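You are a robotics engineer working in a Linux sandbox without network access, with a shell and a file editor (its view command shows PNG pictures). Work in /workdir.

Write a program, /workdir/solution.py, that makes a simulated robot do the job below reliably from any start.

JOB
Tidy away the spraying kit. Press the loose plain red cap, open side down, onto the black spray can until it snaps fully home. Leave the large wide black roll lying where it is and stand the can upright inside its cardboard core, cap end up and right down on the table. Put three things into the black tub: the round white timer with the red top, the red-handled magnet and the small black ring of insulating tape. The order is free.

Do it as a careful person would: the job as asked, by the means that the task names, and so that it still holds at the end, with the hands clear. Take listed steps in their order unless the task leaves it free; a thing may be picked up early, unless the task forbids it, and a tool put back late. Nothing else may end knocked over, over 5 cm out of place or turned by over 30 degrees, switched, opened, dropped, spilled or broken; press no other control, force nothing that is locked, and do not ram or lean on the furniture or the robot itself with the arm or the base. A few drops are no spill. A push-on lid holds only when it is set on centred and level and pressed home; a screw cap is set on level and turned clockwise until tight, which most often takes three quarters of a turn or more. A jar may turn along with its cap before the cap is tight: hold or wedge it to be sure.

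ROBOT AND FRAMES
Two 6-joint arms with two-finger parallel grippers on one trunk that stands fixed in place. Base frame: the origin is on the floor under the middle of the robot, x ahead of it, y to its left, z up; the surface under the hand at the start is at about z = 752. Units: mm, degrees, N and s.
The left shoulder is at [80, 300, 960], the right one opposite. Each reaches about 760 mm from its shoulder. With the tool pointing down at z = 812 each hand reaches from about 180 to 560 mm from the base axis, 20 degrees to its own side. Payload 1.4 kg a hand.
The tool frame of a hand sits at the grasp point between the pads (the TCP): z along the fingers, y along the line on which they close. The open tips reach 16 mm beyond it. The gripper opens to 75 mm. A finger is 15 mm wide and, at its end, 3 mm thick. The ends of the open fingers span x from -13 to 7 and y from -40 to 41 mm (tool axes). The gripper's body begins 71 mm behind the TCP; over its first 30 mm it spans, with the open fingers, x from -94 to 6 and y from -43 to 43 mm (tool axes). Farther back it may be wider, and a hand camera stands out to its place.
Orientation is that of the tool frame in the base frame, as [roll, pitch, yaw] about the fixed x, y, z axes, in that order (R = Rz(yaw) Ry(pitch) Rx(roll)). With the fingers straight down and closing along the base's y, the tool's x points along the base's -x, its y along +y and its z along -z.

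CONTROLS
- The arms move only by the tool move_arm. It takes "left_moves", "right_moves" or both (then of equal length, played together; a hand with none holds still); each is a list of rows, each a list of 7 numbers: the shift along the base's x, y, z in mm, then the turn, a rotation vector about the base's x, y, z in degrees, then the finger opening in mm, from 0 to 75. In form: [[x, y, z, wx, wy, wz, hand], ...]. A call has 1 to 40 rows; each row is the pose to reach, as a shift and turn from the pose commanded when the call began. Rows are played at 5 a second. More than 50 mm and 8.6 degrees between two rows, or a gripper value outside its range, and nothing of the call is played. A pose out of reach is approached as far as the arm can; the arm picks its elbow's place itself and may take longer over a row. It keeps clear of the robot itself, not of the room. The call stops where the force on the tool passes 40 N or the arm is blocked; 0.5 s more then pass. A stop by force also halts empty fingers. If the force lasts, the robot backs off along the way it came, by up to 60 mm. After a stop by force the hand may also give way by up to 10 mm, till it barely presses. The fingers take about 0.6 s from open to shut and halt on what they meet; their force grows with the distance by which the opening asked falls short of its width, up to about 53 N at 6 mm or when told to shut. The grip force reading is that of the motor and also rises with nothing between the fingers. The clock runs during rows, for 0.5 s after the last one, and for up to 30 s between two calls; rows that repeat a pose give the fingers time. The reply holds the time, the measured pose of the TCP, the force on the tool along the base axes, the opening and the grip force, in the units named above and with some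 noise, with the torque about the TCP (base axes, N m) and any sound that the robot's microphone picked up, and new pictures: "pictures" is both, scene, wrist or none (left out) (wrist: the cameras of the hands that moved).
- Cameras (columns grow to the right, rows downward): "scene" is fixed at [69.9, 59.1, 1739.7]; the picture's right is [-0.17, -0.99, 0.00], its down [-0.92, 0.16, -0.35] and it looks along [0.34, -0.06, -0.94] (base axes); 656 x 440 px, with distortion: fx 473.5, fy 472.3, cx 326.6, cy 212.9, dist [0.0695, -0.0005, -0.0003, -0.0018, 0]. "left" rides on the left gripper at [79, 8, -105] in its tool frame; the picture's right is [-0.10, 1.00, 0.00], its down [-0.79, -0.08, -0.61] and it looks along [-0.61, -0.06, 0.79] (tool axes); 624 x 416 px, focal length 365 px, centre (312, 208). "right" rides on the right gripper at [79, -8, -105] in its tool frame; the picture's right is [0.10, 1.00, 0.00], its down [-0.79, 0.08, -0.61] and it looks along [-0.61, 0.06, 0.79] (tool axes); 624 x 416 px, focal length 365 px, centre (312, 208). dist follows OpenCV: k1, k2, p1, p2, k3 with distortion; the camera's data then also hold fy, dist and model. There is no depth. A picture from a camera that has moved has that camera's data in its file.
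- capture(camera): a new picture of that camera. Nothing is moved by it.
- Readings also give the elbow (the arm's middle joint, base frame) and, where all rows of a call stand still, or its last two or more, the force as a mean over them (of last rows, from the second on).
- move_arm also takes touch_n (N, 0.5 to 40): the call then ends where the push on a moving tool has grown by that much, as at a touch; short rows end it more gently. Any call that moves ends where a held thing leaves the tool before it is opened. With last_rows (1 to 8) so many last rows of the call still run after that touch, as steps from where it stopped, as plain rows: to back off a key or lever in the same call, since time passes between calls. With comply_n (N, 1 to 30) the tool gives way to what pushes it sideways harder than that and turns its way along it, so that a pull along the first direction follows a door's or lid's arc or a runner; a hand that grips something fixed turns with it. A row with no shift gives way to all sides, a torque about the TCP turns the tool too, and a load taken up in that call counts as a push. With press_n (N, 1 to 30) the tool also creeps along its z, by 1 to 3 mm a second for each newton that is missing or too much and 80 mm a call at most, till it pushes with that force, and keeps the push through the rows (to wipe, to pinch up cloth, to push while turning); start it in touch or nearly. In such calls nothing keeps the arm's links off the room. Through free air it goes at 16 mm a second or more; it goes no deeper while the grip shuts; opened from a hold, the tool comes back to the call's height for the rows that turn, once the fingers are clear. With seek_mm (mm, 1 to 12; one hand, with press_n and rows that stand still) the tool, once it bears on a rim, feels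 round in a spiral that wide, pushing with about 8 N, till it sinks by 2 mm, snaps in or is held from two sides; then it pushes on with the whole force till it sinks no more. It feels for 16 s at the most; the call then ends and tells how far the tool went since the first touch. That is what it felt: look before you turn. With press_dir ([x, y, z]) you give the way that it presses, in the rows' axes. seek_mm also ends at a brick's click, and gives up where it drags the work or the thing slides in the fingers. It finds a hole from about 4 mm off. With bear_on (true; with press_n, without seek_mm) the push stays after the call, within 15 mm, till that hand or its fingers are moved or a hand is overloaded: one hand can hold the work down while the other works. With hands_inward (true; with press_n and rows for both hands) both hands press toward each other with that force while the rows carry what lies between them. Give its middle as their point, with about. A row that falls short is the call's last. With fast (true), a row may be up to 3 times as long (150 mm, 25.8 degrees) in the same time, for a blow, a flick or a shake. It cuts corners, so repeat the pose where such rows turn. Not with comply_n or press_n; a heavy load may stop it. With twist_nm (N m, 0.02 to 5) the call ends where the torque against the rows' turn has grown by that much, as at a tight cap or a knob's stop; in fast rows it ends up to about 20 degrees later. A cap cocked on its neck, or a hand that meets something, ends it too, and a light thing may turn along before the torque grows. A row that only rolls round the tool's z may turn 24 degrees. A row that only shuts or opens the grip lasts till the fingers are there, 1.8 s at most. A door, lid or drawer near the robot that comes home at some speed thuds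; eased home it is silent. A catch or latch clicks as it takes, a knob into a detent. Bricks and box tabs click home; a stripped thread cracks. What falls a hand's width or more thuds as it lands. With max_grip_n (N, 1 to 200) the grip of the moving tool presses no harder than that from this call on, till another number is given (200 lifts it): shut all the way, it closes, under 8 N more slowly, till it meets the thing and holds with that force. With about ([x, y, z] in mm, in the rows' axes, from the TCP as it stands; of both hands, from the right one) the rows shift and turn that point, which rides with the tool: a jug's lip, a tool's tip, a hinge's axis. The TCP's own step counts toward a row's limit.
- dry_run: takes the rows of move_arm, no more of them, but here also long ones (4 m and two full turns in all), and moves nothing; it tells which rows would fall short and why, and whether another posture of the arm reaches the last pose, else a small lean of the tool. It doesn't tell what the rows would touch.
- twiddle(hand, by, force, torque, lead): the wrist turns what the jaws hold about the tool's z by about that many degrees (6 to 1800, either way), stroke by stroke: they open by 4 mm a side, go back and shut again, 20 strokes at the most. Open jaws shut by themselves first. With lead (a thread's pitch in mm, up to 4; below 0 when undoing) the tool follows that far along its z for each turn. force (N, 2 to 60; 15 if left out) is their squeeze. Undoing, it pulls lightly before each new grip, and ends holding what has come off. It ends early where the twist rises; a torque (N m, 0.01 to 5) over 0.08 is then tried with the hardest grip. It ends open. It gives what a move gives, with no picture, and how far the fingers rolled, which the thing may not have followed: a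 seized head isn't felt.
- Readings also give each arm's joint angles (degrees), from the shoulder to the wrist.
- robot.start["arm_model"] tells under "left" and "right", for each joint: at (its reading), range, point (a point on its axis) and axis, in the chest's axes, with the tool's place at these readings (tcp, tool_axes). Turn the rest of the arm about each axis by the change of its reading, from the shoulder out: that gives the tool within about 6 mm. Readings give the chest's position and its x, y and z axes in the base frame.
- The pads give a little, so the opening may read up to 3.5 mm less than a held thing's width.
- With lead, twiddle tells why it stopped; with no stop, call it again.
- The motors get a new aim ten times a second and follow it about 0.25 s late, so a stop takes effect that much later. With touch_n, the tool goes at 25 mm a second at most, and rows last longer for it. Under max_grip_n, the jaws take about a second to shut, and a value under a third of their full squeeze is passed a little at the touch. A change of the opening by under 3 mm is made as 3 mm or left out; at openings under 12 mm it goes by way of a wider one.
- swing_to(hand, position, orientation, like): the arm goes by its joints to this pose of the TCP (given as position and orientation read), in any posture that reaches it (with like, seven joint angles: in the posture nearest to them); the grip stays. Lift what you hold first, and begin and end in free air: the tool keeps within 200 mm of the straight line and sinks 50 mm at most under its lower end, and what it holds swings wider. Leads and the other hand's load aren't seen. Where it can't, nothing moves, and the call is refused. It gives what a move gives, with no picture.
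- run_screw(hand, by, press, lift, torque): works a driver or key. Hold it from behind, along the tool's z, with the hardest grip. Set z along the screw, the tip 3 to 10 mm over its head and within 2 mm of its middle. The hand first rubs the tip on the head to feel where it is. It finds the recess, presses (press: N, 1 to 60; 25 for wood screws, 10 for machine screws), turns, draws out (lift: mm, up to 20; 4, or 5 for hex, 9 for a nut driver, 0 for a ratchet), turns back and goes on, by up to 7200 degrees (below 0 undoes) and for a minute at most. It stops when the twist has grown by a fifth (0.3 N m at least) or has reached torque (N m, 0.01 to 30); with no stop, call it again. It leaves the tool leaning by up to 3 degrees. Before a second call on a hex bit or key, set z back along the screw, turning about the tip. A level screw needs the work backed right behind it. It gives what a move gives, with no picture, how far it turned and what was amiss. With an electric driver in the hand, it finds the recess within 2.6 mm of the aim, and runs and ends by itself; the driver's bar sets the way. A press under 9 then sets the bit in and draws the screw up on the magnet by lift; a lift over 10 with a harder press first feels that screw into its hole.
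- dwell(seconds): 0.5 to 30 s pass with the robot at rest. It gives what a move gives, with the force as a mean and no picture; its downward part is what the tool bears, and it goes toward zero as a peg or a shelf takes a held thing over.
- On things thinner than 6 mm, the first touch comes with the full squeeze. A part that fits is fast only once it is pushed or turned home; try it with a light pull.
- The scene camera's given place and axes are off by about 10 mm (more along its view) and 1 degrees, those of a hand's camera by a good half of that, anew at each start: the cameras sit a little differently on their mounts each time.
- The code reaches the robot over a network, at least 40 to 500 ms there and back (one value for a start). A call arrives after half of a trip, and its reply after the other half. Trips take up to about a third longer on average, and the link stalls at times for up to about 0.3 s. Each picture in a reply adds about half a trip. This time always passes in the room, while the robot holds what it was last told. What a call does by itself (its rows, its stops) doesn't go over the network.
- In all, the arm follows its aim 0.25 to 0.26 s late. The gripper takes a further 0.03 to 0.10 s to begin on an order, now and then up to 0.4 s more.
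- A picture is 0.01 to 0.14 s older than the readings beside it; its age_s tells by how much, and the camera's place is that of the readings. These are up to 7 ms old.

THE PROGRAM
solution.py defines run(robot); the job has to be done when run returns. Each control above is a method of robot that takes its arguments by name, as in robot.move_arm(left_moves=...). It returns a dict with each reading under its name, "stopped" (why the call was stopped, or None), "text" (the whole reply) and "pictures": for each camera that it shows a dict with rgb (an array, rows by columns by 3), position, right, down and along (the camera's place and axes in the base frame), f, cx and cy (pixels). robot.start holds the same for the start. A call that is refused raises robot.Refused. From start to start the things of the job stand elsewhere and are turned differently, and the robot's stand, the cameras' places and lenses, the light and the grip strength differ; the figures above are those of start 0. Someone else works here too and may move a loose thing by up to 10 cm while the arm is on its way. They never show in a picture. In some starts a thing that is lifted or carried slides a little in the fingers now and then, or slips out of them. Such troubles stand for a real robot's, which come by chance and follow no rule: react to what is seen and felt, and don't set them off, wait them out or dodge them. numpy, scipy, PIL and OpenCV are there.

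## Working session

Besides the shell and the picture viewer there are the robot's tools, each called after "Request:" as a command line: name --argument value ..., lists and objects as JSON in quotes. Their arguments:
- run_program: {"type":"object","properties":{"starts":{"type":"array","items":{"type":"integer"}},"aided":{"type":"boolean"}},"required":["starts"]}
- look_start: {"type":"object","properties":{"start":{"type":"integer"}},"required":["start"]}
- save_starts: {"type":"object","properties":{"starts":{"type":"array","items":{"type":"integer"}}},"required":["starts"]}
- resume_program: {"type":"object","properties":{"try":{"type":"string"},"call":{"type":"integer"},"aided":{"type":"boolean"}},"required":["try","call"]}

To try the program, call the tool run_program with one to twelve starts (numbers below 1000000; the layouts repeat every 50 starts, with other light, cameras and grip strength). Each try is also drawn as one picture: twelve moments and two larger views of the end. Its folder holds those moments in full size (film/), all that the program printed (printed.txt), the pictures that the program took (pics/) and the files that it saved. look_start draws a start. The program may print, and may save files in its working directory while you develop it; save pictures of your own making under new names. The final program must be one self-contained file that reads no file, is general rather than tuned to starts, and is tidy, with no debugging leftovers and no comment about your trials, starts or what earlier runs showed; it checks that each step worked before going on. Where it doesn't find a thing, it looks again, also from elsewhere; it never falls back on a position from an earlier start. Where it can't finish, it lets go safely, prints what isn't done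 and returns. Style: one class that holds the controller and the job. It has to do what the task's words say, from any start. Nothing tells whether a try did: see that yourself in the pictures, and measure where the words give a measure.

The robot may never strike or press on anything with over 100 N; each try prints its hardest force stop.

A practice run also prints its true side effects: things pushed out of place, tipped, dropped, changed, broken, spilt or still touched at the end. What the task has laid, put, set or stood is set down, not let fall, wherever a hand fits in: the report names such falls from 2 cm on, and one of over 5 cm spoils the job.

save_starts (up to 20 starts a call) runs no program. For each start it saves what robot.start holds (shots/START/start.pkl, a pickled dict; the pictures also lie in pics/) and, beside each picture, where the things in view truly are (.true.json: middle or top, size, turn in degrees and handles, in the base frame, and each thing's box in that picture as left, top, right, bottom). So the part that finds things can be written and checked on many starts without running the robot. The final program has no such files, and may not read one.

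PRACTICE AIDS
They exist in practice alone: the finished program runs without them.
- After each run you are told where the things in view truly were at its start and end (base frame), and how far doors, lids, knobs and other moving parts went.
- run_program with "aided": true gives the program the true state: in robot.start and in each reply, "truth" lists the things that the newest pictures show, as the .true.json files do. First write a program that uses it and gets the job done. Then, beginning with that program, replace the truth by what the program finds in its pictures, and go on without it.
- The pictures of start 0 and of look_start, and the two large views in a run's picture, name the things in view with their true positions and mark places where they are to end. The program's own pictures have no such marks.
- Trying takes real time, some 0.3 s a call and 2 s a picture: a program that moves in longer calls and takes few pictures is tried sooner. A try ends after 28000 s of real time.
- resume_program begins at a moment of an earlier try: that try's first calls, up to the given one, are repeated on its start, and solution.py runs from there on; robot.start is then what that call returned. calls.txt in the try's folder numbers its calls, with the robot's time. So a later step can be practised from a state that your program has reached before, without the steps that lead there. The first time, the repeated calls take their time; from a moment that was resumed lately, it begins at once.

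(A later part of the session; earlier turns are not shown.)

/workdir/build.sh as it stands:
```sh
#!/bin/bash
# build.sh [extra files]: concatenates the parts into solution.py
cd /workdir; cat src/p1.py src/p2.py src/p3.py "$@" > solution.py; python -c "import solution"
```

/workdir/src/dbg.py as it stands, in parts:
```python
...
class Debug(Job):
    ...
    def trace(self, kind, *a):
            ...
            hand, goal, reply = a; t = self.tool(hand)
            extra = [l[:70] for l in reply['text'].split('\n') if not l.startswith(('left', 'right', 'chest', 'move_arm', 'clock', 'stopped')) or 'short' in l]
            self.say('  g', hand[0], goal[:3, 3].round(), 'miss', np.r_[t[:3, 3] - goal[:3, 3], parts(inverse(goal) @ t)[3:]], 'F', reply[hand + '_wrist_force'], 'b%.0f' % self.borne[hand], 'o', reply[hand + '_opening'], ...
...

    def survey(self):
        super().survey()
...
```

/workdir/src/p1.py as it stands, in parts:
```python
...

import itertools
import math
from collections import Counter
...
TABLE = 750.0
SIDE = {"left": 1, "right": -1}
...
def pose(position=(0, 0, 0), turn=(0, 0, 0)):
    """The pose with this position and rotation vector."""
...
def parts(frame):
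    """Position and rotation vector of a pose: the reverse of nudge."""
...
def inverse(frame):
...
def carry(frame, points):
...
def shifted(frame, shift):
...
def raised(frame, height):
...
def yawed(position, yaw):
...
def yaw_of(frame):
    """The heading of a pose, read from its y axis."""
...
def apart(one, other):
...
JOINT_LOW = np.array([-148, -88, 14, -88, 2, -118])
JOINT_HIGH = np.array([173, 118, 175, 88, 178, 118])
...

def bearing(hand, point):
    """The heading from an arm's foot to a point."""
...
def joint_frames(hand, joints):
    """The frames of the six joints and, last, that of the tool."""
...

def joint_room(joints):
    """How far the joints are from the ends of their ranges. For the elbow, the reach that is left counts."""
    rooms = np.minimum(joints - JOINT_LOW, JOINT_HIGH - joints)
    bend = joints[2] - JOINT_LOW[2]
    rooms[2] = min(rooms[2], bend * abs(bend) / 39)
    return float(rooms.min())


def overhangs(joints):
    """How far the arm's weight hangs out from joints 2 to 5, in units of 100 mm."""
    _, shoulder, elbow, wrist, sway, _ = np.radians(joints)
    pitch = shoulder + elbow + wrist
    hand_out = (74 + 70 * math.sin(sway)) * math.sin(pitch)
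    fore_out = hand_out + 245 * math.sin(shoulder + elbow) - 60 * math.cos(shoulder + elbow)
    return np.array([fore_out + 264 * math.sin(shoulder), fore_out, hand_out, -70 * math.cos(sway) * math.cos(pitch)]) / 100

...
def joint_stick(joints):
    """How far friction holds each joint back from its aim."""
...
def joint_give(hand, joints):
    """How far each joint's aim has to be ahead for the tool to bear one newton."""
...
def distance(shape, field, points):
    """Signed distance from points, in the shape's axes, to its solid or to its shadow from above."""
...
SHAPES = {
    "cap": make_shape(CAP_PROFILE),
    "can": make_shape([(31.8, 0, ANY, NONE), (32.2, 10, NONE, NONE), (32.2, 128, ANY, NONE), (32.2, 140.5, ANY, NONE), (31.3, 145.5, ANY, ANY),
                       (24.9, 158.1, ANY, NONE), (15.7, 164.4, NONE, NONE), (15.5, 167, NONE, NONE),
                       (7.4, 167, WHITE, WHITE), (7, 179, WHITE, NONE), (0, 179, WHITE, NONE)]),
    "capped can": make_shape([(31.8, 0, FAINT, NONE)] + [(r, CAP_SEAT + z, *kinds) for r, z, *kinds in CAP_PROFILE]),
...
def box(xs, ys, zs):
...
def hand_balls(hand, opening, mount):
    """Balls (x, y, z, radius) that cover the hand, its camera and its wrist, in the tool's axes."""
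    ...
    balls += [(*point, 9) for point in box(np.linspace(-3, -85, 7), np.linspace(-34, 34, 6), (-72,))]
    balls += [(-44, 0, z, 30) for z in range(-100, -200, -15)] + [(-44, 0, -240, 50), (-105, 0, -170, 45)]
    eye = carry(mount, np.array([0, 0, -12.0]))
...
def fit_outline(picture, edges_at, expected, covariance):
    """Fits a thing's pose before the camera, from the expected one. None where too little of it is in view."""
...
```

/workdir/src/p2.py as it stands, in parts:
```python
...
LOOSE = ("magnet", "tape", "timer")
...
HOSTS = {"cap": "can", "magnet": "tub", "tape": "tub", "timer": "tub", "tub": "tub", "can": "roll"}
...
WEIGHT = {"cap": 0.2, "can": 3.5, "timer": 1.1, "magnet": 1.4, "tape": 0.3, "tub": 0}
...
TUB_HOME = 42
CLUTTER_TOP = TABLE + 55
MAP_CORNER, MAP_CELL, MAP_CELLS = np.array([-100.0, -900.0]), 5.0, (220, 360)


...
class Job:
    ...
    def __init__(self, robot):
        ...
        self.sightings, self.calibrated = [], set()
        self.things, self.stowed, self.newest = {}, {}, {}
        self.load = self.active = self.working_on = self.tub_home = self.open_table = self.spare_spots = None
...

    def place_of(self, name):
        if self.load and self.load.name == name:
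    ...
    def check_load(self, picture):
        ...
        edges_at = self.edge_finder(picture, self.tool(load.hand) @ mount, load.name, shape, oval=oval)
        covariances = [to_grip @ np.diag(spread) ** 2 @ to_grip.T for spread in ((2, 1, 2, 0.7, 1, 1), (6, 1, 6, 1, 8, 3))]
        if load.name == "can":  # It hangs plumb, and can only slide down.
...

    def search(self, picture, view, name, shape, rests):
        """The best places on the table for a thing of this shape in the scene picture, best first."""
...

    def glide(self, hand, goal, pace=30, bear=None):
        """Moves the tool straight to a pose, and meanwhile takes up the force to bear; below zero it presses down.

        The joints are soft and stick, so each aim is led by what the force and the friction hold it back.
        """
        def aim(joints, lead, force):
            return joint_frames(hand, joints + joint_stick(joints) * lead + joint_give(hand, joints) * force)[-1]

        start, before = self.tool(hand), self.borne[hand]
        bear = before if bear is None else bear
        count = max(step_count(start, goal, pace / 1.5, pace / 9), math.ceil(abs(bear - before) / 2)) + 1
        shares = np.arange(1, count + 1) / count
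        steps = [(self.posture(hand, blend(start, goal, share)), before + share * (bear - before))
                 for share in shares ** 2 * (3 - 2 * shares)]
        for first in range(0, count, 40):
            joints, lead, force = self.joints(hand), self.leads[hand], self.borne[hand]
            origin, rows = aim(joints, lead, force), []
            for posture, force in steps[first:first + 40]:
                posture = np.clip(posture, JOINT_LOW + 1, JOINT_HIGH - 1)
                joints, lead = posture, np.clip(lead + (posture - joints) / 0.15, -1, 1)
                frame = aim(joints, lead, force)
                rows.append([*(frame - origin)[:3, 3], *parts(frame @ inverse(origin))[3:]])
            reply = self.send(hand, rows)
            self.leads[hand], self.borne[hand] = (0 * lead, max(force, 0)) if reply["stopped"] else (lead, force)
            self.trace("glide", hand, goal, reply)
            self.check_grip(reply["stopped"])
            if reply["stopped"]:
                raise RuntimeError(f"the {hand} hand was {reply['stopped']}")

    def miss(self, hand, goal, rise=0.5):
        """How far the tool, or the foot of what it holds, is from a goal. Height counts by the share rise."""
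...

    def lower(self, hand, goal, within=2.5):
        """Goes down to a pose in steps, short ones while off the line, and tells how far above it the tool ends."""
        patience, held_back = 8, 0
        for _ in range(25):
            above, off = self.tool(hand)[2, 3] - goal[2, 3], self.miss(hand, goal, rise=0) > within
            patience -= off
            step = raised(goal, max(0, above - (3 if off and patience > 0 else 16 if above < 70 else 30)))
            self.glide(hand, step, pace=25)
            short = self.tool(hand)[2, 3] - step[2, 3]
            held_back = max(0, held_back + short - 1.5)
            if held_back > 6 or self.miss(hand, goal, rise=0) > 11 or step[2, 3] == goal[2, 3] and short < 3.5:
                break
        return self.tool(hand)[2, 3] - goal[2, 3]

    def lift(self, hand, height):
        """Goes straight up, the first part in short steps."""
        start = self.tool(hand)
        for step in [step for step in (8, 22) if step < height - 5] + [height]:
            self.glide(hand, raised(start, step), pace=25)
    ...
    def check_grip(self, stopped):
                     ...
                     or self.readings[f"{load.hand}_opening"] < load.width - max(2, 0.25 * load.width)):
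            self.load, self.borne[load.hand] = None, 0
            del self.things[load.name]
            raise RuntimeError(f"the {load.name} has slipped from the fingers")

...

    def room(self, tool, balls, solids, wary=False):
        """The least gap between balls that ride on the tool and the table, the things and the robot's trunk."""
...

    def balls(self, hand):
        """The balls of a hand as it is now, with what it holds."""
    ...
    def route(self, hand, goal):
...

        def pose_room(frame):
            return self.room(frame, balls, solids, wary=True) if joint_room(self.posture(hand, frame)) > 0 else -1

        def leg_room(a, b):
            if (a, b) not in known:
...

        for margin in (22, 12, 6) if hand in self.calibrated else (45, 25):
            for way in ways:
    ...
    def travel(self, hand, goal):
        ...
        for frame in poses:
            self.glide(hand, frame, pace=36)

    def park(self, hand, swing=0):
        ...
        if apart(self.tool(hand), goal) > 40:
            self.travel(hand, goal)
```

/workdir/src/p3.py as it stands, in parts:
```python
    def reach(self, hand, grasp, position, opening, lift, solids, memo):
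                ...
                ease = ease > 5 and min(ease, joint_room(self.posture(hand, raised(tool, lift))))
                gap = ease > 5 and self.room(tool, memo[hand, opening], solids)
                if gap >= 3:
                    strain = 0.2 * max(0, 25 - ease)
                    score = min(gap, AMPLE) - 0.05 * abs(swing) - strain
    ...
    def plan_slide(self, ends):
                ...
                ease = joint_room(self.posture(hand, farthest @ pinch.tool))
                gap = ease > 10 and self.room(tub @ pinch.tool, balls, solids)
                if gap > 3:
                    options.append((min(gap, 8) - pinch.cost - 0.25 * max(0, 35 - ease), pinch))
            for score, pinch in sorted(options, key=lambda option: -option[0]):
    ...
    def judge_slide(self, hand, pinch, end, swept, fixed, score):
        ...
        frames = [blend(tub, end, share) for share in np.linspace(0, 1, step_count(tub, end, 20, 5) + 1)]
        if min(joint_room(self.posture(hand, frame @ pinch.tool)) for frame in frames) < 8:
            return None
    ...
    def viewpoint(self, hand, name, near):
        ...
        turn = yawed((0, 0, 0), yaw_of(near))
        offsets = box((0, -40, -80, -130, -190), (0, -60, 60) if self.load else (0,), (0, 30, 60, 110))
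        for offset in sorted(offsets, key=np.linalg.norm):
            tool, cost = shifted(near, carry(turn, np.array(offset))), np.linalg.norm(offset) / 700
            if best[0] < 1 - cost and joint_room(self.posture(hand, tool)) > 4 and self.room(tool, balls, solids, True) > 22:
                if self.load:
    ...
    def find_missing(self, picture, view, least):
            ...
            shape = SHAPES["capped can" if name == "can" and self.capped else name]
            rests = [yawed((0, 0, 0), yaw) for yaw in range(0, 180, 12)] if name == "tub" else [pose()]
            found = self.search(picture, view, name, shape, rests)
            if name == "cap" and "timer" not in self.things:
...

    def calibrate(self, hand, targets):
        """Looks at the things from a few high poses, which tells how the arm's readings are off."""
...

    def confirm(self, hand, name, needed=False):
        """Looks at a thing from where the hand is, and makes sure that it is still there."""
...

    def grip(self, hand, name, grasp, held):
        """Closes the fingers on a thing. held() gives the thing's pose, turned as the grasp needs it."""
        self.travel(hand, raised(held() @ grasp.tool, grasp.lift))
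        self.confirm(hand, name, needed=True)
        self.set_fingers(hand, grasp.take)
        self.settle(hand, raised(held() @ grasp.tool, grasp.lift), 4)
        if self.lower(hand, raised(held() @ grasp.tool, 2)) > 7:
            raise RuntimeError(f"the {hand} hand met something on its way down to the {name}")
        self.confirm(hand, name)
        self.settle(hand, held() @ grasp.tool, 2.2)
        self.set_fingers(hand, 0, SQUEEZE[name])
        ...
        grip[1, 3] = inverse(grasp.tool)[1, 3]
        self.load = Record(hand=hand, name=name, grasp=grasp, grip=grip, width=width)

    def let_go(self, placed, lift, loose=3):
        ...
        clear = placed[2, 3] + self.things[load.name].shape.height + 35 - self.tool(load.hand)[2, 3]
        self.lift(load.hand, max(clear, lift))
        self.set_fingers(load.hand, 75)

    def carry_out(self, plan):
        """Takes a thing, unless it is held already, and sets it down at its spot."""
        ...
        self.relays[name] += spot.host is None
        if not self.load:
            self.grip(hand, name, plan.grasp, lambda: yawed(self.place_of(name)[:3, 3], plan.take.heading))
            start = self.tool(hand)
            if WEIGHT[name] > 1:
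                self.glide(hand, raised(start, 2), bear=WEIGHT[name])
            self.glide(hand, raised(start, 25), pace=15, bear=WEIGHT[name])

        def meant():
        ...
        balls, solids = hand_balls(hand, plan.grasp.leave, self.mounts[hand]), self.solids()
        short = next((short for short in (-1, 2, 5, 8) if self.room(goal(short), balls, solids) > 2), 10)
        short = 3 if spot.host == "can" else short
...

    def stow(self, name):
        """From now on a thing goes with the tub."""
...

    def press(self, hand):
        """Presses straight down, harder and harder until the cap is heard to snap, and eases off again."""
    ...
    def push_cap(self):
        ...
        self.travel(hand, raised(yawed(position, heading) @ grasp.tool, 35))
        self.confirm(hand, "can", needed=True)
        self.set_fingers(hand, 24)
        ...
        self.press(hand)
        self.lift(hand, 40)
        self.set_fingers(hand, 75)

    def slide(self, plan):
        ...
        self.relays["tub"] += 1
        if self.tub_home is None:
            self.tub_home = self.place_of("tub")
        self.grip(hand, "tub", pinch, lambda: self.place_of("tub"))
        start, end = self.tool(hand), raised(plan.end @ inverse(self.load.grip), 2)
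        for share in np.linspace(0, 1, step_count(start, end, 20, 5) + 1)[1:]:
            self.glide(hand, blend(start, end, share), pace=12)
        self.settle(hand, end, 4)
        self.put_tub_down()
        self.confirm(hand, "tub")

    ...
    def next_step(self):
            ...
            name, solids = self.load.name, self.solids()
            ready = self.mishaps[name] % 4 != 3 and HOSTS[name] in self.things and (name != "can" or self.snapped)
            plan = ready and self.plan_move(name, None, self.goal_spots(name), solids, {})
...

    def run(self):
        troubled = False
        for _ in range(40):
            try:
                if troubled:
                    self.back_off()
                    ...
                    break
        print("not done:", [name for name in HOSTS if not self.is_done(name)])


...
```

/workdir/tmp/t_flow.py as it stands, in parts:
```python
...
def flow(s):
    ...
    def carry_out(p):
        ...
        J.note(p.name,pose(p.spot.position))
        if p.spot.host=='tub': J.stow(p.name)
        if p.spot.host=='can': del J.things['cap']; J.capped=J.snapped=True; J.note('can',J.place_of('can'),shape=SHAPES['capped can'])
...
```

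```bash
cd /workdir && cat tmp/top.py tmp/t_plan.py | head -60
```

```text
import sys; sys.path.insert(0,'/workdir/tmp')
from t_plan import *
from mont import mont
def state(s):
    r=Fake(); r.start=pickle.load(open(f'/workdir/shots/{s}/start.pkl','rb')); J=Debug(r); vars(J).update(pickle.load(open(f'/workdir/tmp/states/{s}.pkl','rb'))); return J
COL={'tub':(0,0,0),'roll':(90,90,90),'cap':(0,0,255),'timer':(0,140,255),'tape':(200,0,0),'can':(0,150,0),'magnet':(255,0,255)}
def px(p): return np.round(np.stack([(520-np.asarray(p)[...,1])*0.35,(950-np.asarray(p)[...,0])*0.35],-1)).astype(np.int32)
def top(J,extra=()):
    u,v=np.meshgrid(np.arange(364),np.arange(322)); P=np.stack([950-v/0.35,520-u/0.35,0*u],-1).reshape(-1,3)
    g=J.clutter_gap(P).reshape(322,364); im=np.where(g[...,None]<3,np.uint8([190,170,150]),np.uint8([255,255,255])).astype(np.uint8).copy()
    for p in J.spare_spots: im[tuple(px(p)[::-1].clip(0,321))]=(0,200,0)
    for h in SIDE:
        for r in (8,610): cv2.circle(im,tuple(px(arm_foot(h)).tolist()),int(r*0.35),(200,200,0),1)
    for n,t in J.things.items():
        pts=carry(J.place_of(n),ring_points(t.shape,t.shape.radius,0)); cv2.polylines(im,[cv2.convexHull(px(pts))],True,COL[n],2)
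    for pts,c in extra:
        for p in px(pts): cv2.circle(im,tuple(p.tolist()),0,c,1)
    return im
if __name__=='__main__':
    S=eval(sys.argv[1]); mont([top(state(s)) for s in S],'/workdir/tmp/m.png',4,1,[str(s) for s in S])
import sys,pickle,time,os; sys.path.insert(0,'/workdir'); sys.path.insert(0,'/workdir/tmp'); os.chdir('/workdir/tmp')
from solution import *
from t_scene import true_things, truth
class Fake:
    def capture(s,camera): return {'pictures':{camera:s.start['pictures'][camera]}}
def load(s):
    r=Fake(); r.start=pickle.load(open(f'/workdir/shots/{s}/start.pkl','rb')); J=Debug(r); J.look('scene'); J.find_missing(*J.newest['scene'],1); T=true_things(s); notes=[]
    for n in J.missing():
        notes.append('no '+n)
        if n in T: J.note(n,yawed([*T[n],TABLE],truth(s)['plastic tub']['yaw']))
    for n in T:
        if math.dist(T[n],J.place_of(n)[:2,3])>45: notes.append('WRONG '+n)
    J.map_clutter(*J.newest['scene']); J.calibrated=set(SIDE)
    return J,notes
if __name__=='__main__':
  for s in eval(sys.argv[1]):
    t0=time.time(); J,out=load(s); os.replace('map.png',f'map{s}.png')
    for n in ('cap','tape','timer','magnet','can'):
        if n not in J.things or n=='can' and 'roll' not in J.things: continue
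        for k in range(3):
            p=J.plan(n)
            if not p: out.append(n+' NONE'); break
            out.append('%s %s%.0f%s %.0f'%(n[:3],p.hand[0],np.degrees(np.arccos(-p.grasp.tool[2,2])),'' if p.spot.host else '~',p.score)); J.relays[n]+=1
            J.note(n,pose(p.spot.position))
            if p.spot.host: break
        if n=='cap': del J.things['cap']; J.capped=True; J.note('can',J.place_of('can'),shape=SHAPES['capped can'])
    print(s,'tub %.0f'%min(math.dist(arm_foot(h)[:2],J.place_of('tub')[:2,3]) for h in SIDE),', '.join(out),'%.0fs'%(time.time()-t0),flush=True)
```

```bash
cd /workdir && cp -r src src_012 && cat > tmp/e1.py <<'E'
import sys; sys.path.insert(0,'/workdir/tmp')
from sub import *
# ---- A: keep the elbow bent
between('p1.py','def joint_room(','def overhangs(','''def joint_room(joints):
    """How far the joints are from the ends of their ranges. For the elbow, the reach that is left counts."""
    rooms = np.minimum(joints - JOINT_LOW, JOINT_HIGH - joints)
    bend = joints[2] - JOINT_LOW[2]
    rooms[2] = min(rooms[2], bend * abs(bend) / 51 - 7)
    return float(rooms.min())


def tamed(joints):
    """The nearest posture within the joints' ranges in which the elbow can't snap through."""
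    lack = max(0, 29 - joints[2])
    return np.clip(joints + lack * np.array([0, -0.49, 1, -0.51, 0, 0]), JOINT_LOW + 1, JOINT_HIGH - 1)


''')
sub('p1.py',"+ [(-44, 0, -240, 50), (-105, 0, -170, 45)]","+ [(-105, 0, -170, 45)]")
sub('p2.py','''MAP_CORNER,''','''STAND = np.array([(163, 435, 862), (125, 370, 990)])  # Front, side and top of the plate and of the arms' feet.
MAP_CORNER,''') if False else None
sub('p2.py','CLUTTER_TOP = TABLE + 55\n','CLUTTER_TOP = TABLE + 55\nSTAND = np.array([(163, 435, 862), (125, 370, 990)])  # Front, side and top of the plate and of the arms\' feet.\n')
between('p2.py','    def glide(','    def miss(','''    def glide(self, hand, goal, pace=30, bear=None):
        """Moves the tool straight to a pose, and meanwhile takes up the force to bear; below zero it presses down.

        The joints are soft and stick, so each aim is led by what the force and the friction hold it back.
        """
        def aim(joints, lead, force):
            return joint_frames(hand, joints + joint_stick(joints) * lead + joint_give(hand, joints) * force)[-1]

        start, before = self.tool(hand), self.borne[hand]
        bear = before if bear is None else bear
        count = max(step_count(start, goal, pace / 1.5, pace / 9), math.ceil(abs(bear - before) / 2)) + 1
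        shares = np.arange(1, count + 1) / count
        steps = [(tamed(self.posture(hand, blend(start, goal, share))), before + share * (bear - before))
                 for share in shares ** 2 * (3 - 2 * shares)]
        for first in range(0, count, 32):
            joints, lead, force = self.joints(hand), self.leads[hand], self.borne[hand]
            frames = [aim(joints, lead, force)]
            for posture, force in steps[first:first + 32]:
                joints, lead = posture, np.clip(lead + (posture - joints) / 0.15, -1, 1)
                last, frame = frames[-1], aim(joints, lead, force)
                frames += [blend(last, frame, share) for share in np.linspace(0, 1, step_count(last, frame, 49, 8.4) + 1)[1:]]
            reply = self.send(hand, [[*(frame - frames[0])[:3, 3], *parts(frame @ inverse(frames[0]))[3:]]
                                     for frame in frames[1:]])
            self.leads[hand], self.borne[hand] = (0 * lead, max(force, 0)) if reply["stopped"] else (lead, force)
            self.trace("glide", hand, goal, reply)
            self.check_grip(reply["stopped"])
            if reply["stopped"]:
                raise RuntimeError(f"the {hand} hand was {reply['stopped']}")

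''')
# ---- B
between('p2.py','    def lower(','    def lift(','''    def lower(self, hand, goal, within=2.5):
        """Goes down to a pose in steps, short ones while off the line, and tells how far above it the tool ends."""
        patience, held_back = 8, 0
        for _ in range(25):
            above, off = self.tool(hand)[2, 3] - goal[2, 3], self.miss(hand, goal, rise=0) > within
            patience -= off
            step = raised(goal, max(0, above - (4 if off and patience > 0 else 16 if above < 70 else 30)))
            self.glide(hand, step, pace=20)
            short = self.tool(hand)[2, 3] - step[2, 3]
            held_back = max(0, held_back + short - 1.5)
            pushed = self.readings[f"{hand}_wrist_force"][2] + self.borne[hand] > 5.5
            if held_back > (3 if pushed else 13) or self.miss(hand, goal, rise=0) > 13:
                break
            if step[2, 3] == goal[2, 3] and short < 3.5:
                break
        return self.tool(hand)[2, 3] - goal[2, 3]

''')
# ---- D, F
between('p2.py','    def room(','    def balls(','''    def room(self, hand, tool, balls, solids, wary=False):
        """The least gap between an arm, with these balls on its tool, and the table, the things and the stand."""
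        _, _, elbow, wrist, *_ = joint_frames(hand, self.posture(hand, tool))
        points = np.vstack([carry(tool, balls[:, :3]), np.linspace(wrist[:3, 3], elbow[:3, 3], 9)[:6]])
        radii = np.append(balls[:, 3], (46, 42, 40, 40, 40, 40))
        gaps = points[:, 2] - TABLE - radii
        least = (gaps if wary else np.where(radii > 0, gaps, 3 * gaps)).min()
        beyond = np.maximum(np.where((False, True, False), np.abs(points), points) - STAND[:, None], 0)
        least = min(least, (np.linalg.norm(beyond, axis=2) - radii).min() + 6 * wary)
        if self.open_table is not None:
            least = min(least, max((self.clutter_gap(points) - radii).min(), 0 if wary else 5))
        for shape, to_shape in solids:
            if np.linalg.norm(carry(to_shape, tool[:3, 3])[:2]) < shape.reach + 2.2 * shape.height + 100:
                least = min(least, (distance(shape, shape.shadow, carry(to_shape, points)) - radii).min())
        return least

''')
between('p2.py','        def pose_room(frame):','        def leg_room(','''        def plain_room(frame):
            ease = 6 + 4 * joint_room(self.posture(hand, frame))
            return ease if ease < -30 else min(ease, self.room(hand, frame, balls, solids, wary=True))

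        def pose_room(frame):
            # Near a cramped end, it is enough if the way gets no tighter.
            return plain_room(frame) + max([0] + [lack for end, lack in ends if apart(frame, end) < 130])

''')
sub('p2.py','''        for margin in (22, 12, 6) if''','''        ends = [(end, 9 - plain_room(end)) for end in (start, goal)]
        for margin in (22, 12, 6) if''')
sub('p2.py','self.glide(hand, frame, pace=36)','self.glide(hand, frame, pace=36 if self.load else 46)')
sub('p2.py','''            self.travel(hand, goal)
''','''            self.travel(hand, goal)
        if not (self.load and self.load.hand == hand):
            self.set_fingers(hand, 75)
''')
sub('p3.py','self.room(tool, memo[hand, opening], solids)','self.room(hand, tool, memo[hand, opening], solids)')
sub('p3.py','self.room(tub @ pinch.tool, balls, solids)','self.room(hand, tub @ pinch.tool, balls, solids)')
sub('p3.py','self.room(tool, balls, solids, True)','self.room(hand, tool, balls, solids, True)')
sub('p3.py','self.room(goal(short), balls, solids)','self.room(hand, goal(short), balls, solids)')
sub('p3.py','gap = ease > 10 and','gap = ease > 3 and')
sub('p3.py','0.25 * max(0, 35 - ease)','0.3 * max(0, 22 - ease)')
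sub('p3.py','for frame in frames) < 8:','for frame in frames) < 3:')
sub('p3.py','strain = 0.2 * max(0, 25 - ease)','strain = 0.25 * max(0, 22 - ease)')
sub('p3.py','''        self.lift(load.hand, max(clear, lift))
        self.set_fingers(load.hand, 75)
''','''        self.lift(load.hand, max(clear, lift))
''')
sub('p3.py','offsets = box((0, -40, -80, -130, -190), (0, -60, 60) if self.load else (0,), (0, 30, 60, 110))','offsets = box((0, -40, -80, -130, -190, -250, -310), (0, -60, 60, -130, 130), (0, 30, 60, 110))')
E
python tmp/e1.py && ./build.sh src/dbg.py && export OPENBLAS_NUM_THREADS=1 && (python tmp/t_flow.py "[6,5,3,1,4,32]" > tmp/f1.txt 2>&1 & python tmp/t_flow.py "[28,38,35,30,34,36]" > tmp/f2.txt 2>&1; wait; cat tmp/f1.txt tmp/f2.txt)
```

```text
6 cap r35 8, tim~ l35 13, SLIDE l70 188mm e15 -14, mag~ r30 5, mag l45 9, tap l30 6, tim l35 11, SLIDE l65 178mm e20 -3, can r50 13 LEFT [] 49s
5 cap r15 13, tap r30 7, tim r20 12, can r15 15 LEFT ['magnet'] 63s
3 cap r25 11, SLIDE r36 105mm e52 -2, mag r30 7, tap r35 5, tim l55 8, SLIDE r26 95mm e25 4, can r20 15 LEFT [] 64s
1 cap r30 9, tim~ l45 12, SLIDE l70 223mm e18 -11, mag r55 7, tap l35 6, tim l35 12, SLIDE l65 213mm e22 1, can r60 13 LEFT [] 53s
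4 cap r30 9, tim~ l55 12, SLIDE l65 187mm e25 -7, mag~ r20 5, mag l30 8, tap l35 5, tim l45 7, SLIDE l55 177mm e22 2, can r50 13 LEFT [] 79s
32 cap r25 11, tim~ l25 13, SLIDE l55 188mm e23 -6, mag~ r30 7, mag l35 11, tap l25 7, tim l30 12, SLIDE l55 178mm e33 2, can r35 14 LEFT [] 61s
28 cap r15 13, mag r25 8, tap r30 7, tim r25 12, can r15 14 LEFT [] 42s
38 cap l15 13, mag l25 11, tap l10 6, tim l20 11, can l25 15 LEFT [] 38s
35 cap r25 11, SLIDE l55 161mm e25 -6, mag~ r30 3, mag l30 7, tap l35 3 [[-24   0] g12/8 sw36 D598], tim l40 6, SLIDE l50 151mm e24 2, can r25 15 LEFT [] 105s
30 cap~ l15 9, cap r20 12, SLIDE l50 151mm e21 -5, mag l50 4, tap l30 3, tim l35 9, SLIDE l50 141mm e22 2, can r60 12 LEFT [] 60s
34 cap l20 12, tim~ l20 14, SLIDE l46 148mm e23 -5, mag~ r25 7, mag l30 10, tap l35 6, tim l40 7, SLIDE l46 138mm e22 3, can r25 15 LEFT [] 75s
36 cap r15 13, SLIDE r50 151mm e21 -5, mag r40 7, tap r35 4, tim l55 8, SLIDE r50 141mm e31 2, can r50 13 LEFT [] 63s
```

```bash
cd /workdir && export OPENBLAS_NUM_THREADS=1 && cat > tmp/t5.py <<'E'
import sys; sys.path.insert(0,'/workdir/tmp')
from st import *
J=st('012_start5',42); pos=np.array([136,-454,750.]); solids=J.solids(['magnet']); hand='right'
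for g in grasps('magnet'):
    t=np.degrees(np.arccos(-g.tool[2,2]))
    if t>21: continue
    out=[]
    for sw in range(-96,97,24):
        tool=yawed(pos,bearing(hand,pos)+sw)@g.tool; b=hand_balls(hand,g.take,J.mounts[hand])
        out.append('%4.0f/%4.0f/%4.0f'%(joint_room(J.posture(hand,tool)),joint_room(J.posture(hand,raised(tool,g.lift))),J.room(hand,tool,b,solids)))
    print('%2.0f %2.0f'%(t,g.tool[2,3]),*out)
E
python tmp/t5.py
```

```text
20 52   21/  27/  -0   18/  27/  -0   15/  24/  -1   13/  23/ -18   13/  22/ -18   14/  23/  -3   16/  25/  -3   19/  28/  -0    7/   8/  -0
15 52   21/  29/   0   19/  28/   0   18/  27/   0   17/  26/ -18   17/  26/ -18   17/  26/   0   18/  27/   0   20/  28/   0   13/  13/   0
10 52   21/  29/   0   21/  29/   0   21/  30/   0   21/  30/ -18   21/  30/ -18   21/  29/   0   21/  29/   0   20/  29/   0   18/  19/   0
 5 52   21/  29/   0   23/  31/   0   25/  32/   0   26/  33/ -18   26/  33/ -13   25/  33/   0   24/  31/   0   22/  30/   0   19/  24/   0
 0 52   21/  29/   0   25/  33/   0   28/  35/   0   30/  37/ -17   30/  37/  -5   29/  36/   0   27/  34/   0   23/  31/   0   19/  27/   0
20 62   23/  27/   0   19/  27/   0   17/  24/   0   15/  23/ -18   14/  22/ -18   15/  23/  -2   17/  25/   0   20/  28/   0    7/   8/   0
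15 62   22/  29/   0   21/  28/   0   19/  27/   0   19/  26/ -18   18/  26/ -18   19/  26/   0   20/  27/   0   21/  28/   0   13/  13/   0
10 62   22/  29/   0   22/  29/   0   23/  30/   0   23/  30/ -18   23/  30/ -18   22/  29/   0   22/  29/   0   22/  29/   0   18/  19/   0
 5 62   22/  29/   0   24/  31/   0   26/  32/   0   27/  33/ -18   27/  33/ -13   26/  33/   0   25/  31/   0   23/  30/   0   21/  24/   0
 0 62   23/  29/   0   26/  33/   0   29/  35/   0   31/  37/ -17   31/  37/  -5   30/  36/   0   28/  34/   0   24/  31/   0   20/  27/   0
```

```bash
cd /workdir && export OPENBLAS_NUM_THREADS=1 && cat > tmp/e2.py <<'E'
import sys; sys.path.insert(0,'/workdir/tmp')
from sub import *
between('p2.py','STAND = np','MAP_CORNER,','')
sub('p1.py','def bearing(','''def stand_gap(points):
    """How far points are from the plate that the arms stand on, and from the arms' feet."""
    x, y, z = points[:, 0], np.abs(points[:, 1]), points[:, 2]
    beyond = np.maximum([(x - 162, y - 434, z - 862), (np.hypot(x - 60, y - 300) - 68, 0 * y, z - 1010)], 0)
    return np.linalg.norm(beyond, axis=1).min(0)


def bearing(''')
between('p2.py','        beyond = np.maximum(np.where','        if self.open_table is not None:','        least = min(least, (stand_gap(points) - radii).min() + 6 * wary)\n')
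E
python tmp/e2.py && ./build.sh src/dbg.py && sed -i 's/range(-96,97,24)/range(-60,13,12)/' tmp/t5.py && python tmp/t5.py; python tmp/t_flow.py "[5]"
```

```text
20 52   17/  26/  -0   15/  24/  -0   14/  23/  -3   13/  23/ -12   13/  22/ -18   13/  22/ -18   13/  22/ -18
15 52   19/  27/   0   18/  27/   0   18/  26/   0   17/  26/  -8   17/  26/ -18   17/  26/ -18   17/  26/ -12
10 52   21/  29/   0   21/  30/   0   21/  30/   0   21/  30/  -3   21/  30/ -14   21/  30/ -15   21/  30/  -6
 5 52   24/  32/   0   25/  32/   0   25/  33/   4   26/  33/   3   26/  33/  -6   26/  33/  -6   25/  33/   0
 0 52   27/  34/   0   28/  35/   0   29/  36/   9   30/  37/  10   30/  37/   3   30/  37/   3   30/  37/   0
20 62   18/  26/   0   17/  24/   0   15/  23/   0   15/  23/ -12   14/  22/ -18   14/  22/ -18   14/  22/ -18
15 62   20/  27/   0   19/  27/   0   19/  26/   0   19/  26/  -8   18/  26/ -18   18/  26/ -18   18/  26/ -12
10 62   22/  29/   0   23/  30/   0   23/  30/   2   23/  30/  -3   23/  30/ -14   23/  30/ -15   23/  30/  -6
 5 62   25/  32/   0   26/  32/   0   26/  33/   5   27/  33/   3   27/  33/  -6   27/  33/  -6   27/  33/   0
 0 62   28/  34/   0   29/  35/   0   30/  36/   9   31/  37/  10   31/  37/   3   31/  37/   3   31/  37/   0
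5 cap r15 13, mag r0 5, tap r30 7, tim r20 12, can r15 15 LEFT [] 40s
```

```bash
cd /workdir && export OPENBLAS_NUM_THREADS=1 && cat > tmp/e3.py <<'E'
import sys; sys.path.insert(0,'/workdir/tmp')
from sub import *
sub('p2.py','self.things, self.stowed, self.newest = {}, {}, {}','self.things, self.stowed, self.lost, self.newest = {}, {}, {}, {}')
sub('p2.py','''    def place_of(self, name):''','''    def lose(self, name):
        """Gives up a thing's place, and keeps in mind where it was last."""
        self.lost[name] = self.place_of(name)
        del self.things[name]

    def place_of(self, name):''')
sub('p2.py','''            self.load, self.borne[load.hand] = None, 0
            del self.things[load.name]
''','''            self.lose(load.name)
            self.load, self.borne[load.hand] = None, 0
''')
between('p2.py','        covariances = [to_grip @','    def search(','''        if load.name == "can":  # It hangs plumb.
            still, others = np.diag((0.7, 0.7, 1.5, 0.15, 0.15, 0.5)) ** 2, []
        else:
            still, *others = (to_grip @ np.diag(spread) ** 2 @ to_grip.T for spread in ((2, 1, 2, 0.7, 1, 1), (6, 1, 6, 1, 8, 3)))
        guesses = [(0, still)] + [(slide, still + np.diag((2, 0, 25, 0, 0, 0))) for slide in (8, 20, 32)]
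        best = None
        for slide, covariance in guesses + [(0, covariance) for covariance in others]:
            fit = fit_outline(picture, edges_at, inverse(mount) @ load.grip @ pose((0, 0, -slide)), covariance)
            best = fit if fit and (not best or fit.score > best.score + 0.1) else best
        self.trace("load", load.hand, load.name, edges_at.share, best, picture, edges_at, inverse(mount) @ load.grip)
        if not best or best.score < 0.28:
            return False
        load.grip = mount @ best.placed
        return True

''')
between('p3.py','    def confirm(','    def grip(','''    def confirm(self, hand, name, thorough=True):
        """Makes sure that a thing is still there; where the hand's camera can't tell, by the scene camera."""
        self.note(name, self.place_of(name), loose=3, sunk=self.things[name].sunk)
        seen = self.look(hand)
        if seen[name] is None and thorough and self.mishaps[self.working_on] < 3:
            seen[name] = self.look("scene")[name]
        if seen[name] is False:
            raise RuntimeError(f"the {name} is no longer where it was")
        return seen

    def inspect(self, hand, name, near):
        """Looks at a thing from a place where it shows well."""
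        tool = self.viewpoint(hand, name, near)
        if tool is not None:
            self.travel(hand, tool)
            self.confirm(hand, name)

''')
between('p3.py','        self.travel(hand, raised(held() @ grasp.tool, grasp.lift))','        self.settle(hand, raised(held()','''        hover = raised(held() @ grasp.tool, grasp.lift)
        if self.room(hand, hover, self.balls(hand), self.solids()) < AMPLE:
            self.set_fingers(hand, grasp.take)
        self.travel(hand, hover)
        self.confirm(hand, name)
        self.set_fingers(hand, grasp.take)
''')
sub('p3.py','''        self.confirm(hand, name)
        self.settle(hand, held() @ grasp.tool, 2.2)''','''        self.confirm(hand, name, thorough=False)
        self.settle(hand, held() @ grasp.tool, 2.2)''')
sub('p3.py','grasp=grasp, grip=grip, width=width)','grasp=grasp, grip=grip, width=width, shaky=False)')
between('p3.py','    def carry_out(','    def stow(','''    def set_down(self):
        """Lowers what is held, by feel, onto the table below and lets go of it."""
        hand, name = self.load.hand, self.load.name
        height = carry(self.place_of(name), self.things[name].shape.skin)[:, 2].min() - TABLE
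        self.lower(hand, raised(self.tool(hand), -height - 1), within=6)
        self.glide(hand, self.tool(hand), bear=0)
        self.let_go(pose((*self.place_of(name)[:2, 3], TABLE)), 30, loose=6)

    def take(self, plan):
        """Grips a thing and lifts it a little. If it doesn't sit as it should, it is put back."""
        hand, name = plan.hand, plan.name
        self.grip(hand, name, plan.grasp, lambda: yawed(self.place_of(name)[:3, 3], plan.take.heading))
        start, grip = self.tool(hand), self.load.grip
        if WEIGHT[name] > 1:
            self.glide(hand, raised(start, 2), bear=WEIGHT[name])
        self.glide(hand, raised(start, 30), pace=15, bear=WEIGHT[name])
        if (not self.look(hand)[name] or apart(grip, self.load.grip) > 14) and self.mishaps[name] < 3:
            self.set_down()
            raise RuntimeError(f"the {name} has slid in the fingers")

    def carry_out(self, plan):
        """Takes a thing, unless it is held already, and sets it down at its spot."""
        self.trace("plan", plan)
        hand, name, spot = plan.hand, plan.name, plan.spot
        self.relays[name] += spot.host is None
        if not self.load:
            self.take(plan)

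        def meant():
            return yawed(carry(self.place_of(spot.host), spot.offset) if spot.host else spot.position, plan.leave.heading)

        def goal(height=0):
            return raised(meant(), height) @ inverse(self.load.grip)

        if spot.host:
            self.inspect(hand, spot.host, goal(spot.lift))
        self.travel(hand, goal(spot.lift))
        seen = self.confirm(hand, spot.host) if spot.host else self.look(hand)
        if spot.host and not seen[name] and self.mishaps[name] < 3:
            self.load.shaky = True
            raise RuntimeError(f"the {name} has slid in the fingers")
        self.settle(hand, goal(spot.lift), 4)
        balls, solids = hand_balls(hand, plan.grasp.leave, self.mounts[hand]), self.solids()
        short = next((short for short in (-1, 2, 5, 8) if self.room(hand, goal(short), balls, solids) > 2), 10)
        short = 3 if spot.host == "can" else short
        for offset in (0, 6, -6) if spot.host == "roll" else (0,):
            aside = carry(yawed((0, 0, 0), plan.leave.heading), np.array([offset, 0, 0]))
            if offset:
                self.lift(hand, 20)
                self.settle(hand, shifted(goal(spot.lift), aside), 3)
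            above = short + self.lower(hand, shifted(goal(short), aside), within=2 if spot.host in ("can", "roll") else 3)
            if above < 14 or self.load.shaky:
                break
        else:
            self.load.shaky = self.mishaps[name] % 2 == 1
            raise RuntimeError(f"the {name} met something on its way down")
        if spot.host == "can":
            self.set_fingers(hand, 0, 24)
            self.press(hand)
        elif WEIGHT[name] > 1:
            self.glide(hand, self.tool(hand), bear=0)
        self.let_go(shifted(meant(), (self.place_of(name) - meant())[:3, 3] * (1, 1, 0)), spot.lift)
        if self.look(hand)[name] is False and spot.host != "can":
            self.lose(name)
        elif spot.host == "tub":
            self.stow(name, self.place_of(name))
        elif spot.host == "can":
            self.capped = True
            del self.things["cap"]
            self.note("can", self.place_of("can"), loose=3, shape=SHAPES["capped can"])

''')
between('p3.py','    def stow(','    def press(','''    def stow(self, name, placed):
        """From now on a thing goes with the tub."""
        self.things.pop(name, None)
        self.stowed[name] = Record(shape=SHAPES[name], base=inverse(self.place_of("tub")) @ placed)

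''')
sub('p3.py','self.confirm(hand, "can", needed=True)','self.confirm(hand, "can")')
sub('p3.py','''        self.lift(hand, 40)
        self.set_fingers(hand, 75)
''','''        self.lift(hand, 40)
''')
sub('p3.py','''        if self.tub_home is None:
            self.tub_home = self.place_of("tub")
        self.grip(hand, "tub", pinch, lambda: self.place_of("tub"))
''','''        self.grip(hand, "tub", pinch, lambda: self.place_of("tub"))
        if self.tub_home is None:
            self.tub_home = self.place_of("tub")
''')
sub('p3.py','self.confirm(hand, "tub")','self.confirm(hand, "tub", thorough=False)')
sub('p3.py','ready = self.mishaps[name] % 4 != 3 and HOSTS','ready = not self.load.shaky and self.mishaps[name] < 8 and HOSTS')
sub('p3.py','''            rests = [yawed((0, 0, 0), yaw) for yaw in range(0, 180, 12)] if name == "tub" else [pose()]
''','''            yaws = yaw_of(self.lost.get(name, pose())) + np.arange(-84, 90, 12) if name == "tub" else [0]
            rests = [yawed((0, 0, 0), yaw) for yaw in yaws]
''')
between('p3.py','    def survey(','    def calibrate(','''    def in_tub(self, placed):
        return "tub" in self.things and (np.abs(carry(inverse(self.place_of("tub")), placed[:3, 3])[:2]) < (80, 52)).all()

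    def survey(self):
        """Draws the arms back and brings the places of all things up to date."""
        for swings, least in (((0, 0), 1), ((40, 0), 1), ((0, 40), 1), ((0, -45), 1), ((0, 0), 0.75)):
            for hand, swing in zip(SIDE, swings):
                self.park(hand, swing)
            for name, seen in self.look("scene").items():
                if seen is False:
                    self.lose(name)
            self.find_missing(*self.newest["scene"], least)
            if not self.missing():
                break
        for name in set(LOOSE) - set(self.stowed) - {self.load and self.load.name}:
            placed = self.place_of(name) if name in self.things else self.lost.get(name)
            if placed is not None and self.in_tub(placed):
                self.stow(name, pose((*placed[:2, 3], min(placed[2, 3], TABLE + 22))))
        if self.open_table is None and len(self.things) > 2:
            self.map_clutter(*self.newest["scene"])
        for hand in SIDE:
            self.park(hand)

''')
sub('p3.py','''                break
        if not self.load:
            self.set_fingers(hand, 75)

    def run(self):
        troubled = False
        for _ in range(40):''','''                break

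    def run(self):
        troubled = False
        for _ in range(40):''')
sub('p3.py','''        print("not done:", [name for name in HOSTS if not self.is_done(name)])
''','''        with contextlib.suppress(RuntimeError, self.robot.Refused):
            if self.load:
                self.set_down()
        print("not done:", [name for name in HOSTS if not self.is_done(name)])
''')
sub('p1.py','import itertools\n','import contextlib\nimport itertools\n')
E
python tmp/e3.py && sed -i "s/J.stow(p.name)/J.stow(p.name,J.place_of(p.name))/" tmp/t_flow.py && ./build.sh src/dbg.py && cat > tmp/t_load.py <<'E'
"""check_load on logged pictures: 012_start5 slid can etc."""
import sys; sys.path.insert(0,'/workdir/tmp')
from st import *
import json,glob
from PIL import Image
from stiff import calls
def shot(run,n,cam):
    f=sorted(glob.glob(f'/workdir/runs/{run}/pics/*_{cam}.png'))[n]; d=json.load(open(f[:-4]+'.json')); d['rgb']=np.array(Image.open(f))[...,:3]; return d
for run in ('012_start5','012_start1','012_start4'):
    sts=sorted(int(f.split('state')[1][:-4]) for f in glob.glob(f'/workdir/runs/{run}/state*.pkl'))
    for c in sts:
        J=st(run,c)
        if J.load and J.load.name=='can':
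            pic=J.newest[J.load.hand][0]; J.line=[]; t=time.time(); print(run,c,J.check_load(pic),J.line,'%.1fs'%(time.time()-t)); break
E
python tmp/t_load.py
```

```text
012_start5 303 True ['can 0.5/0.37 d[ -2.79  -0.04 -34.21  -0.02  -0.07   0.  ]'] 0.2s
012_start1 298 True ['can 0.4/0.56 d[-0.12 -0.03 -0.02 -0.02  0.07 -0.  ]'] 0.1s
012_start4 309 True ['can 0.4/0.75 d[ 0.1  -0.01  0.01 -0.01 -0.03 -0.  ]'] 0.1s
```

```bash
cd /workdir && export OPENBLAS_NUM_THREADS=1 && python - <<'E'
import sys; sys.path.insert(0,'/workdir/tmp')
from sub import *
sub('p3.py','''        for name in set(LOOSE) - set(self.stowed) - {self.load and self.load.name}:
            placed = self.place_of(name) if name in self.things else self.lost.get(name)
            if placed is not None and self.in_tub(placed):''','''        for name in set(LOOSE) & set(self.lost) - {*self.stowed, self.load and self.load.name}:
            placed = self.place_of(name) if name in self.things else self.lost[name]
            if self.in_tub(placed):''')
sub('dbg.py',"if not l.startswith(('left', 'right', 'chest', 'move_arm', 'clock', 'stopped'))","if not l.startswith(('left', 'right', 'chest', 'move_arm', 'clock', 'stop'))")
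E
./build.sh src/dbg.py && python -m pyflakes solution.py 2>/dev/null | head
```

```text
(no output)
```

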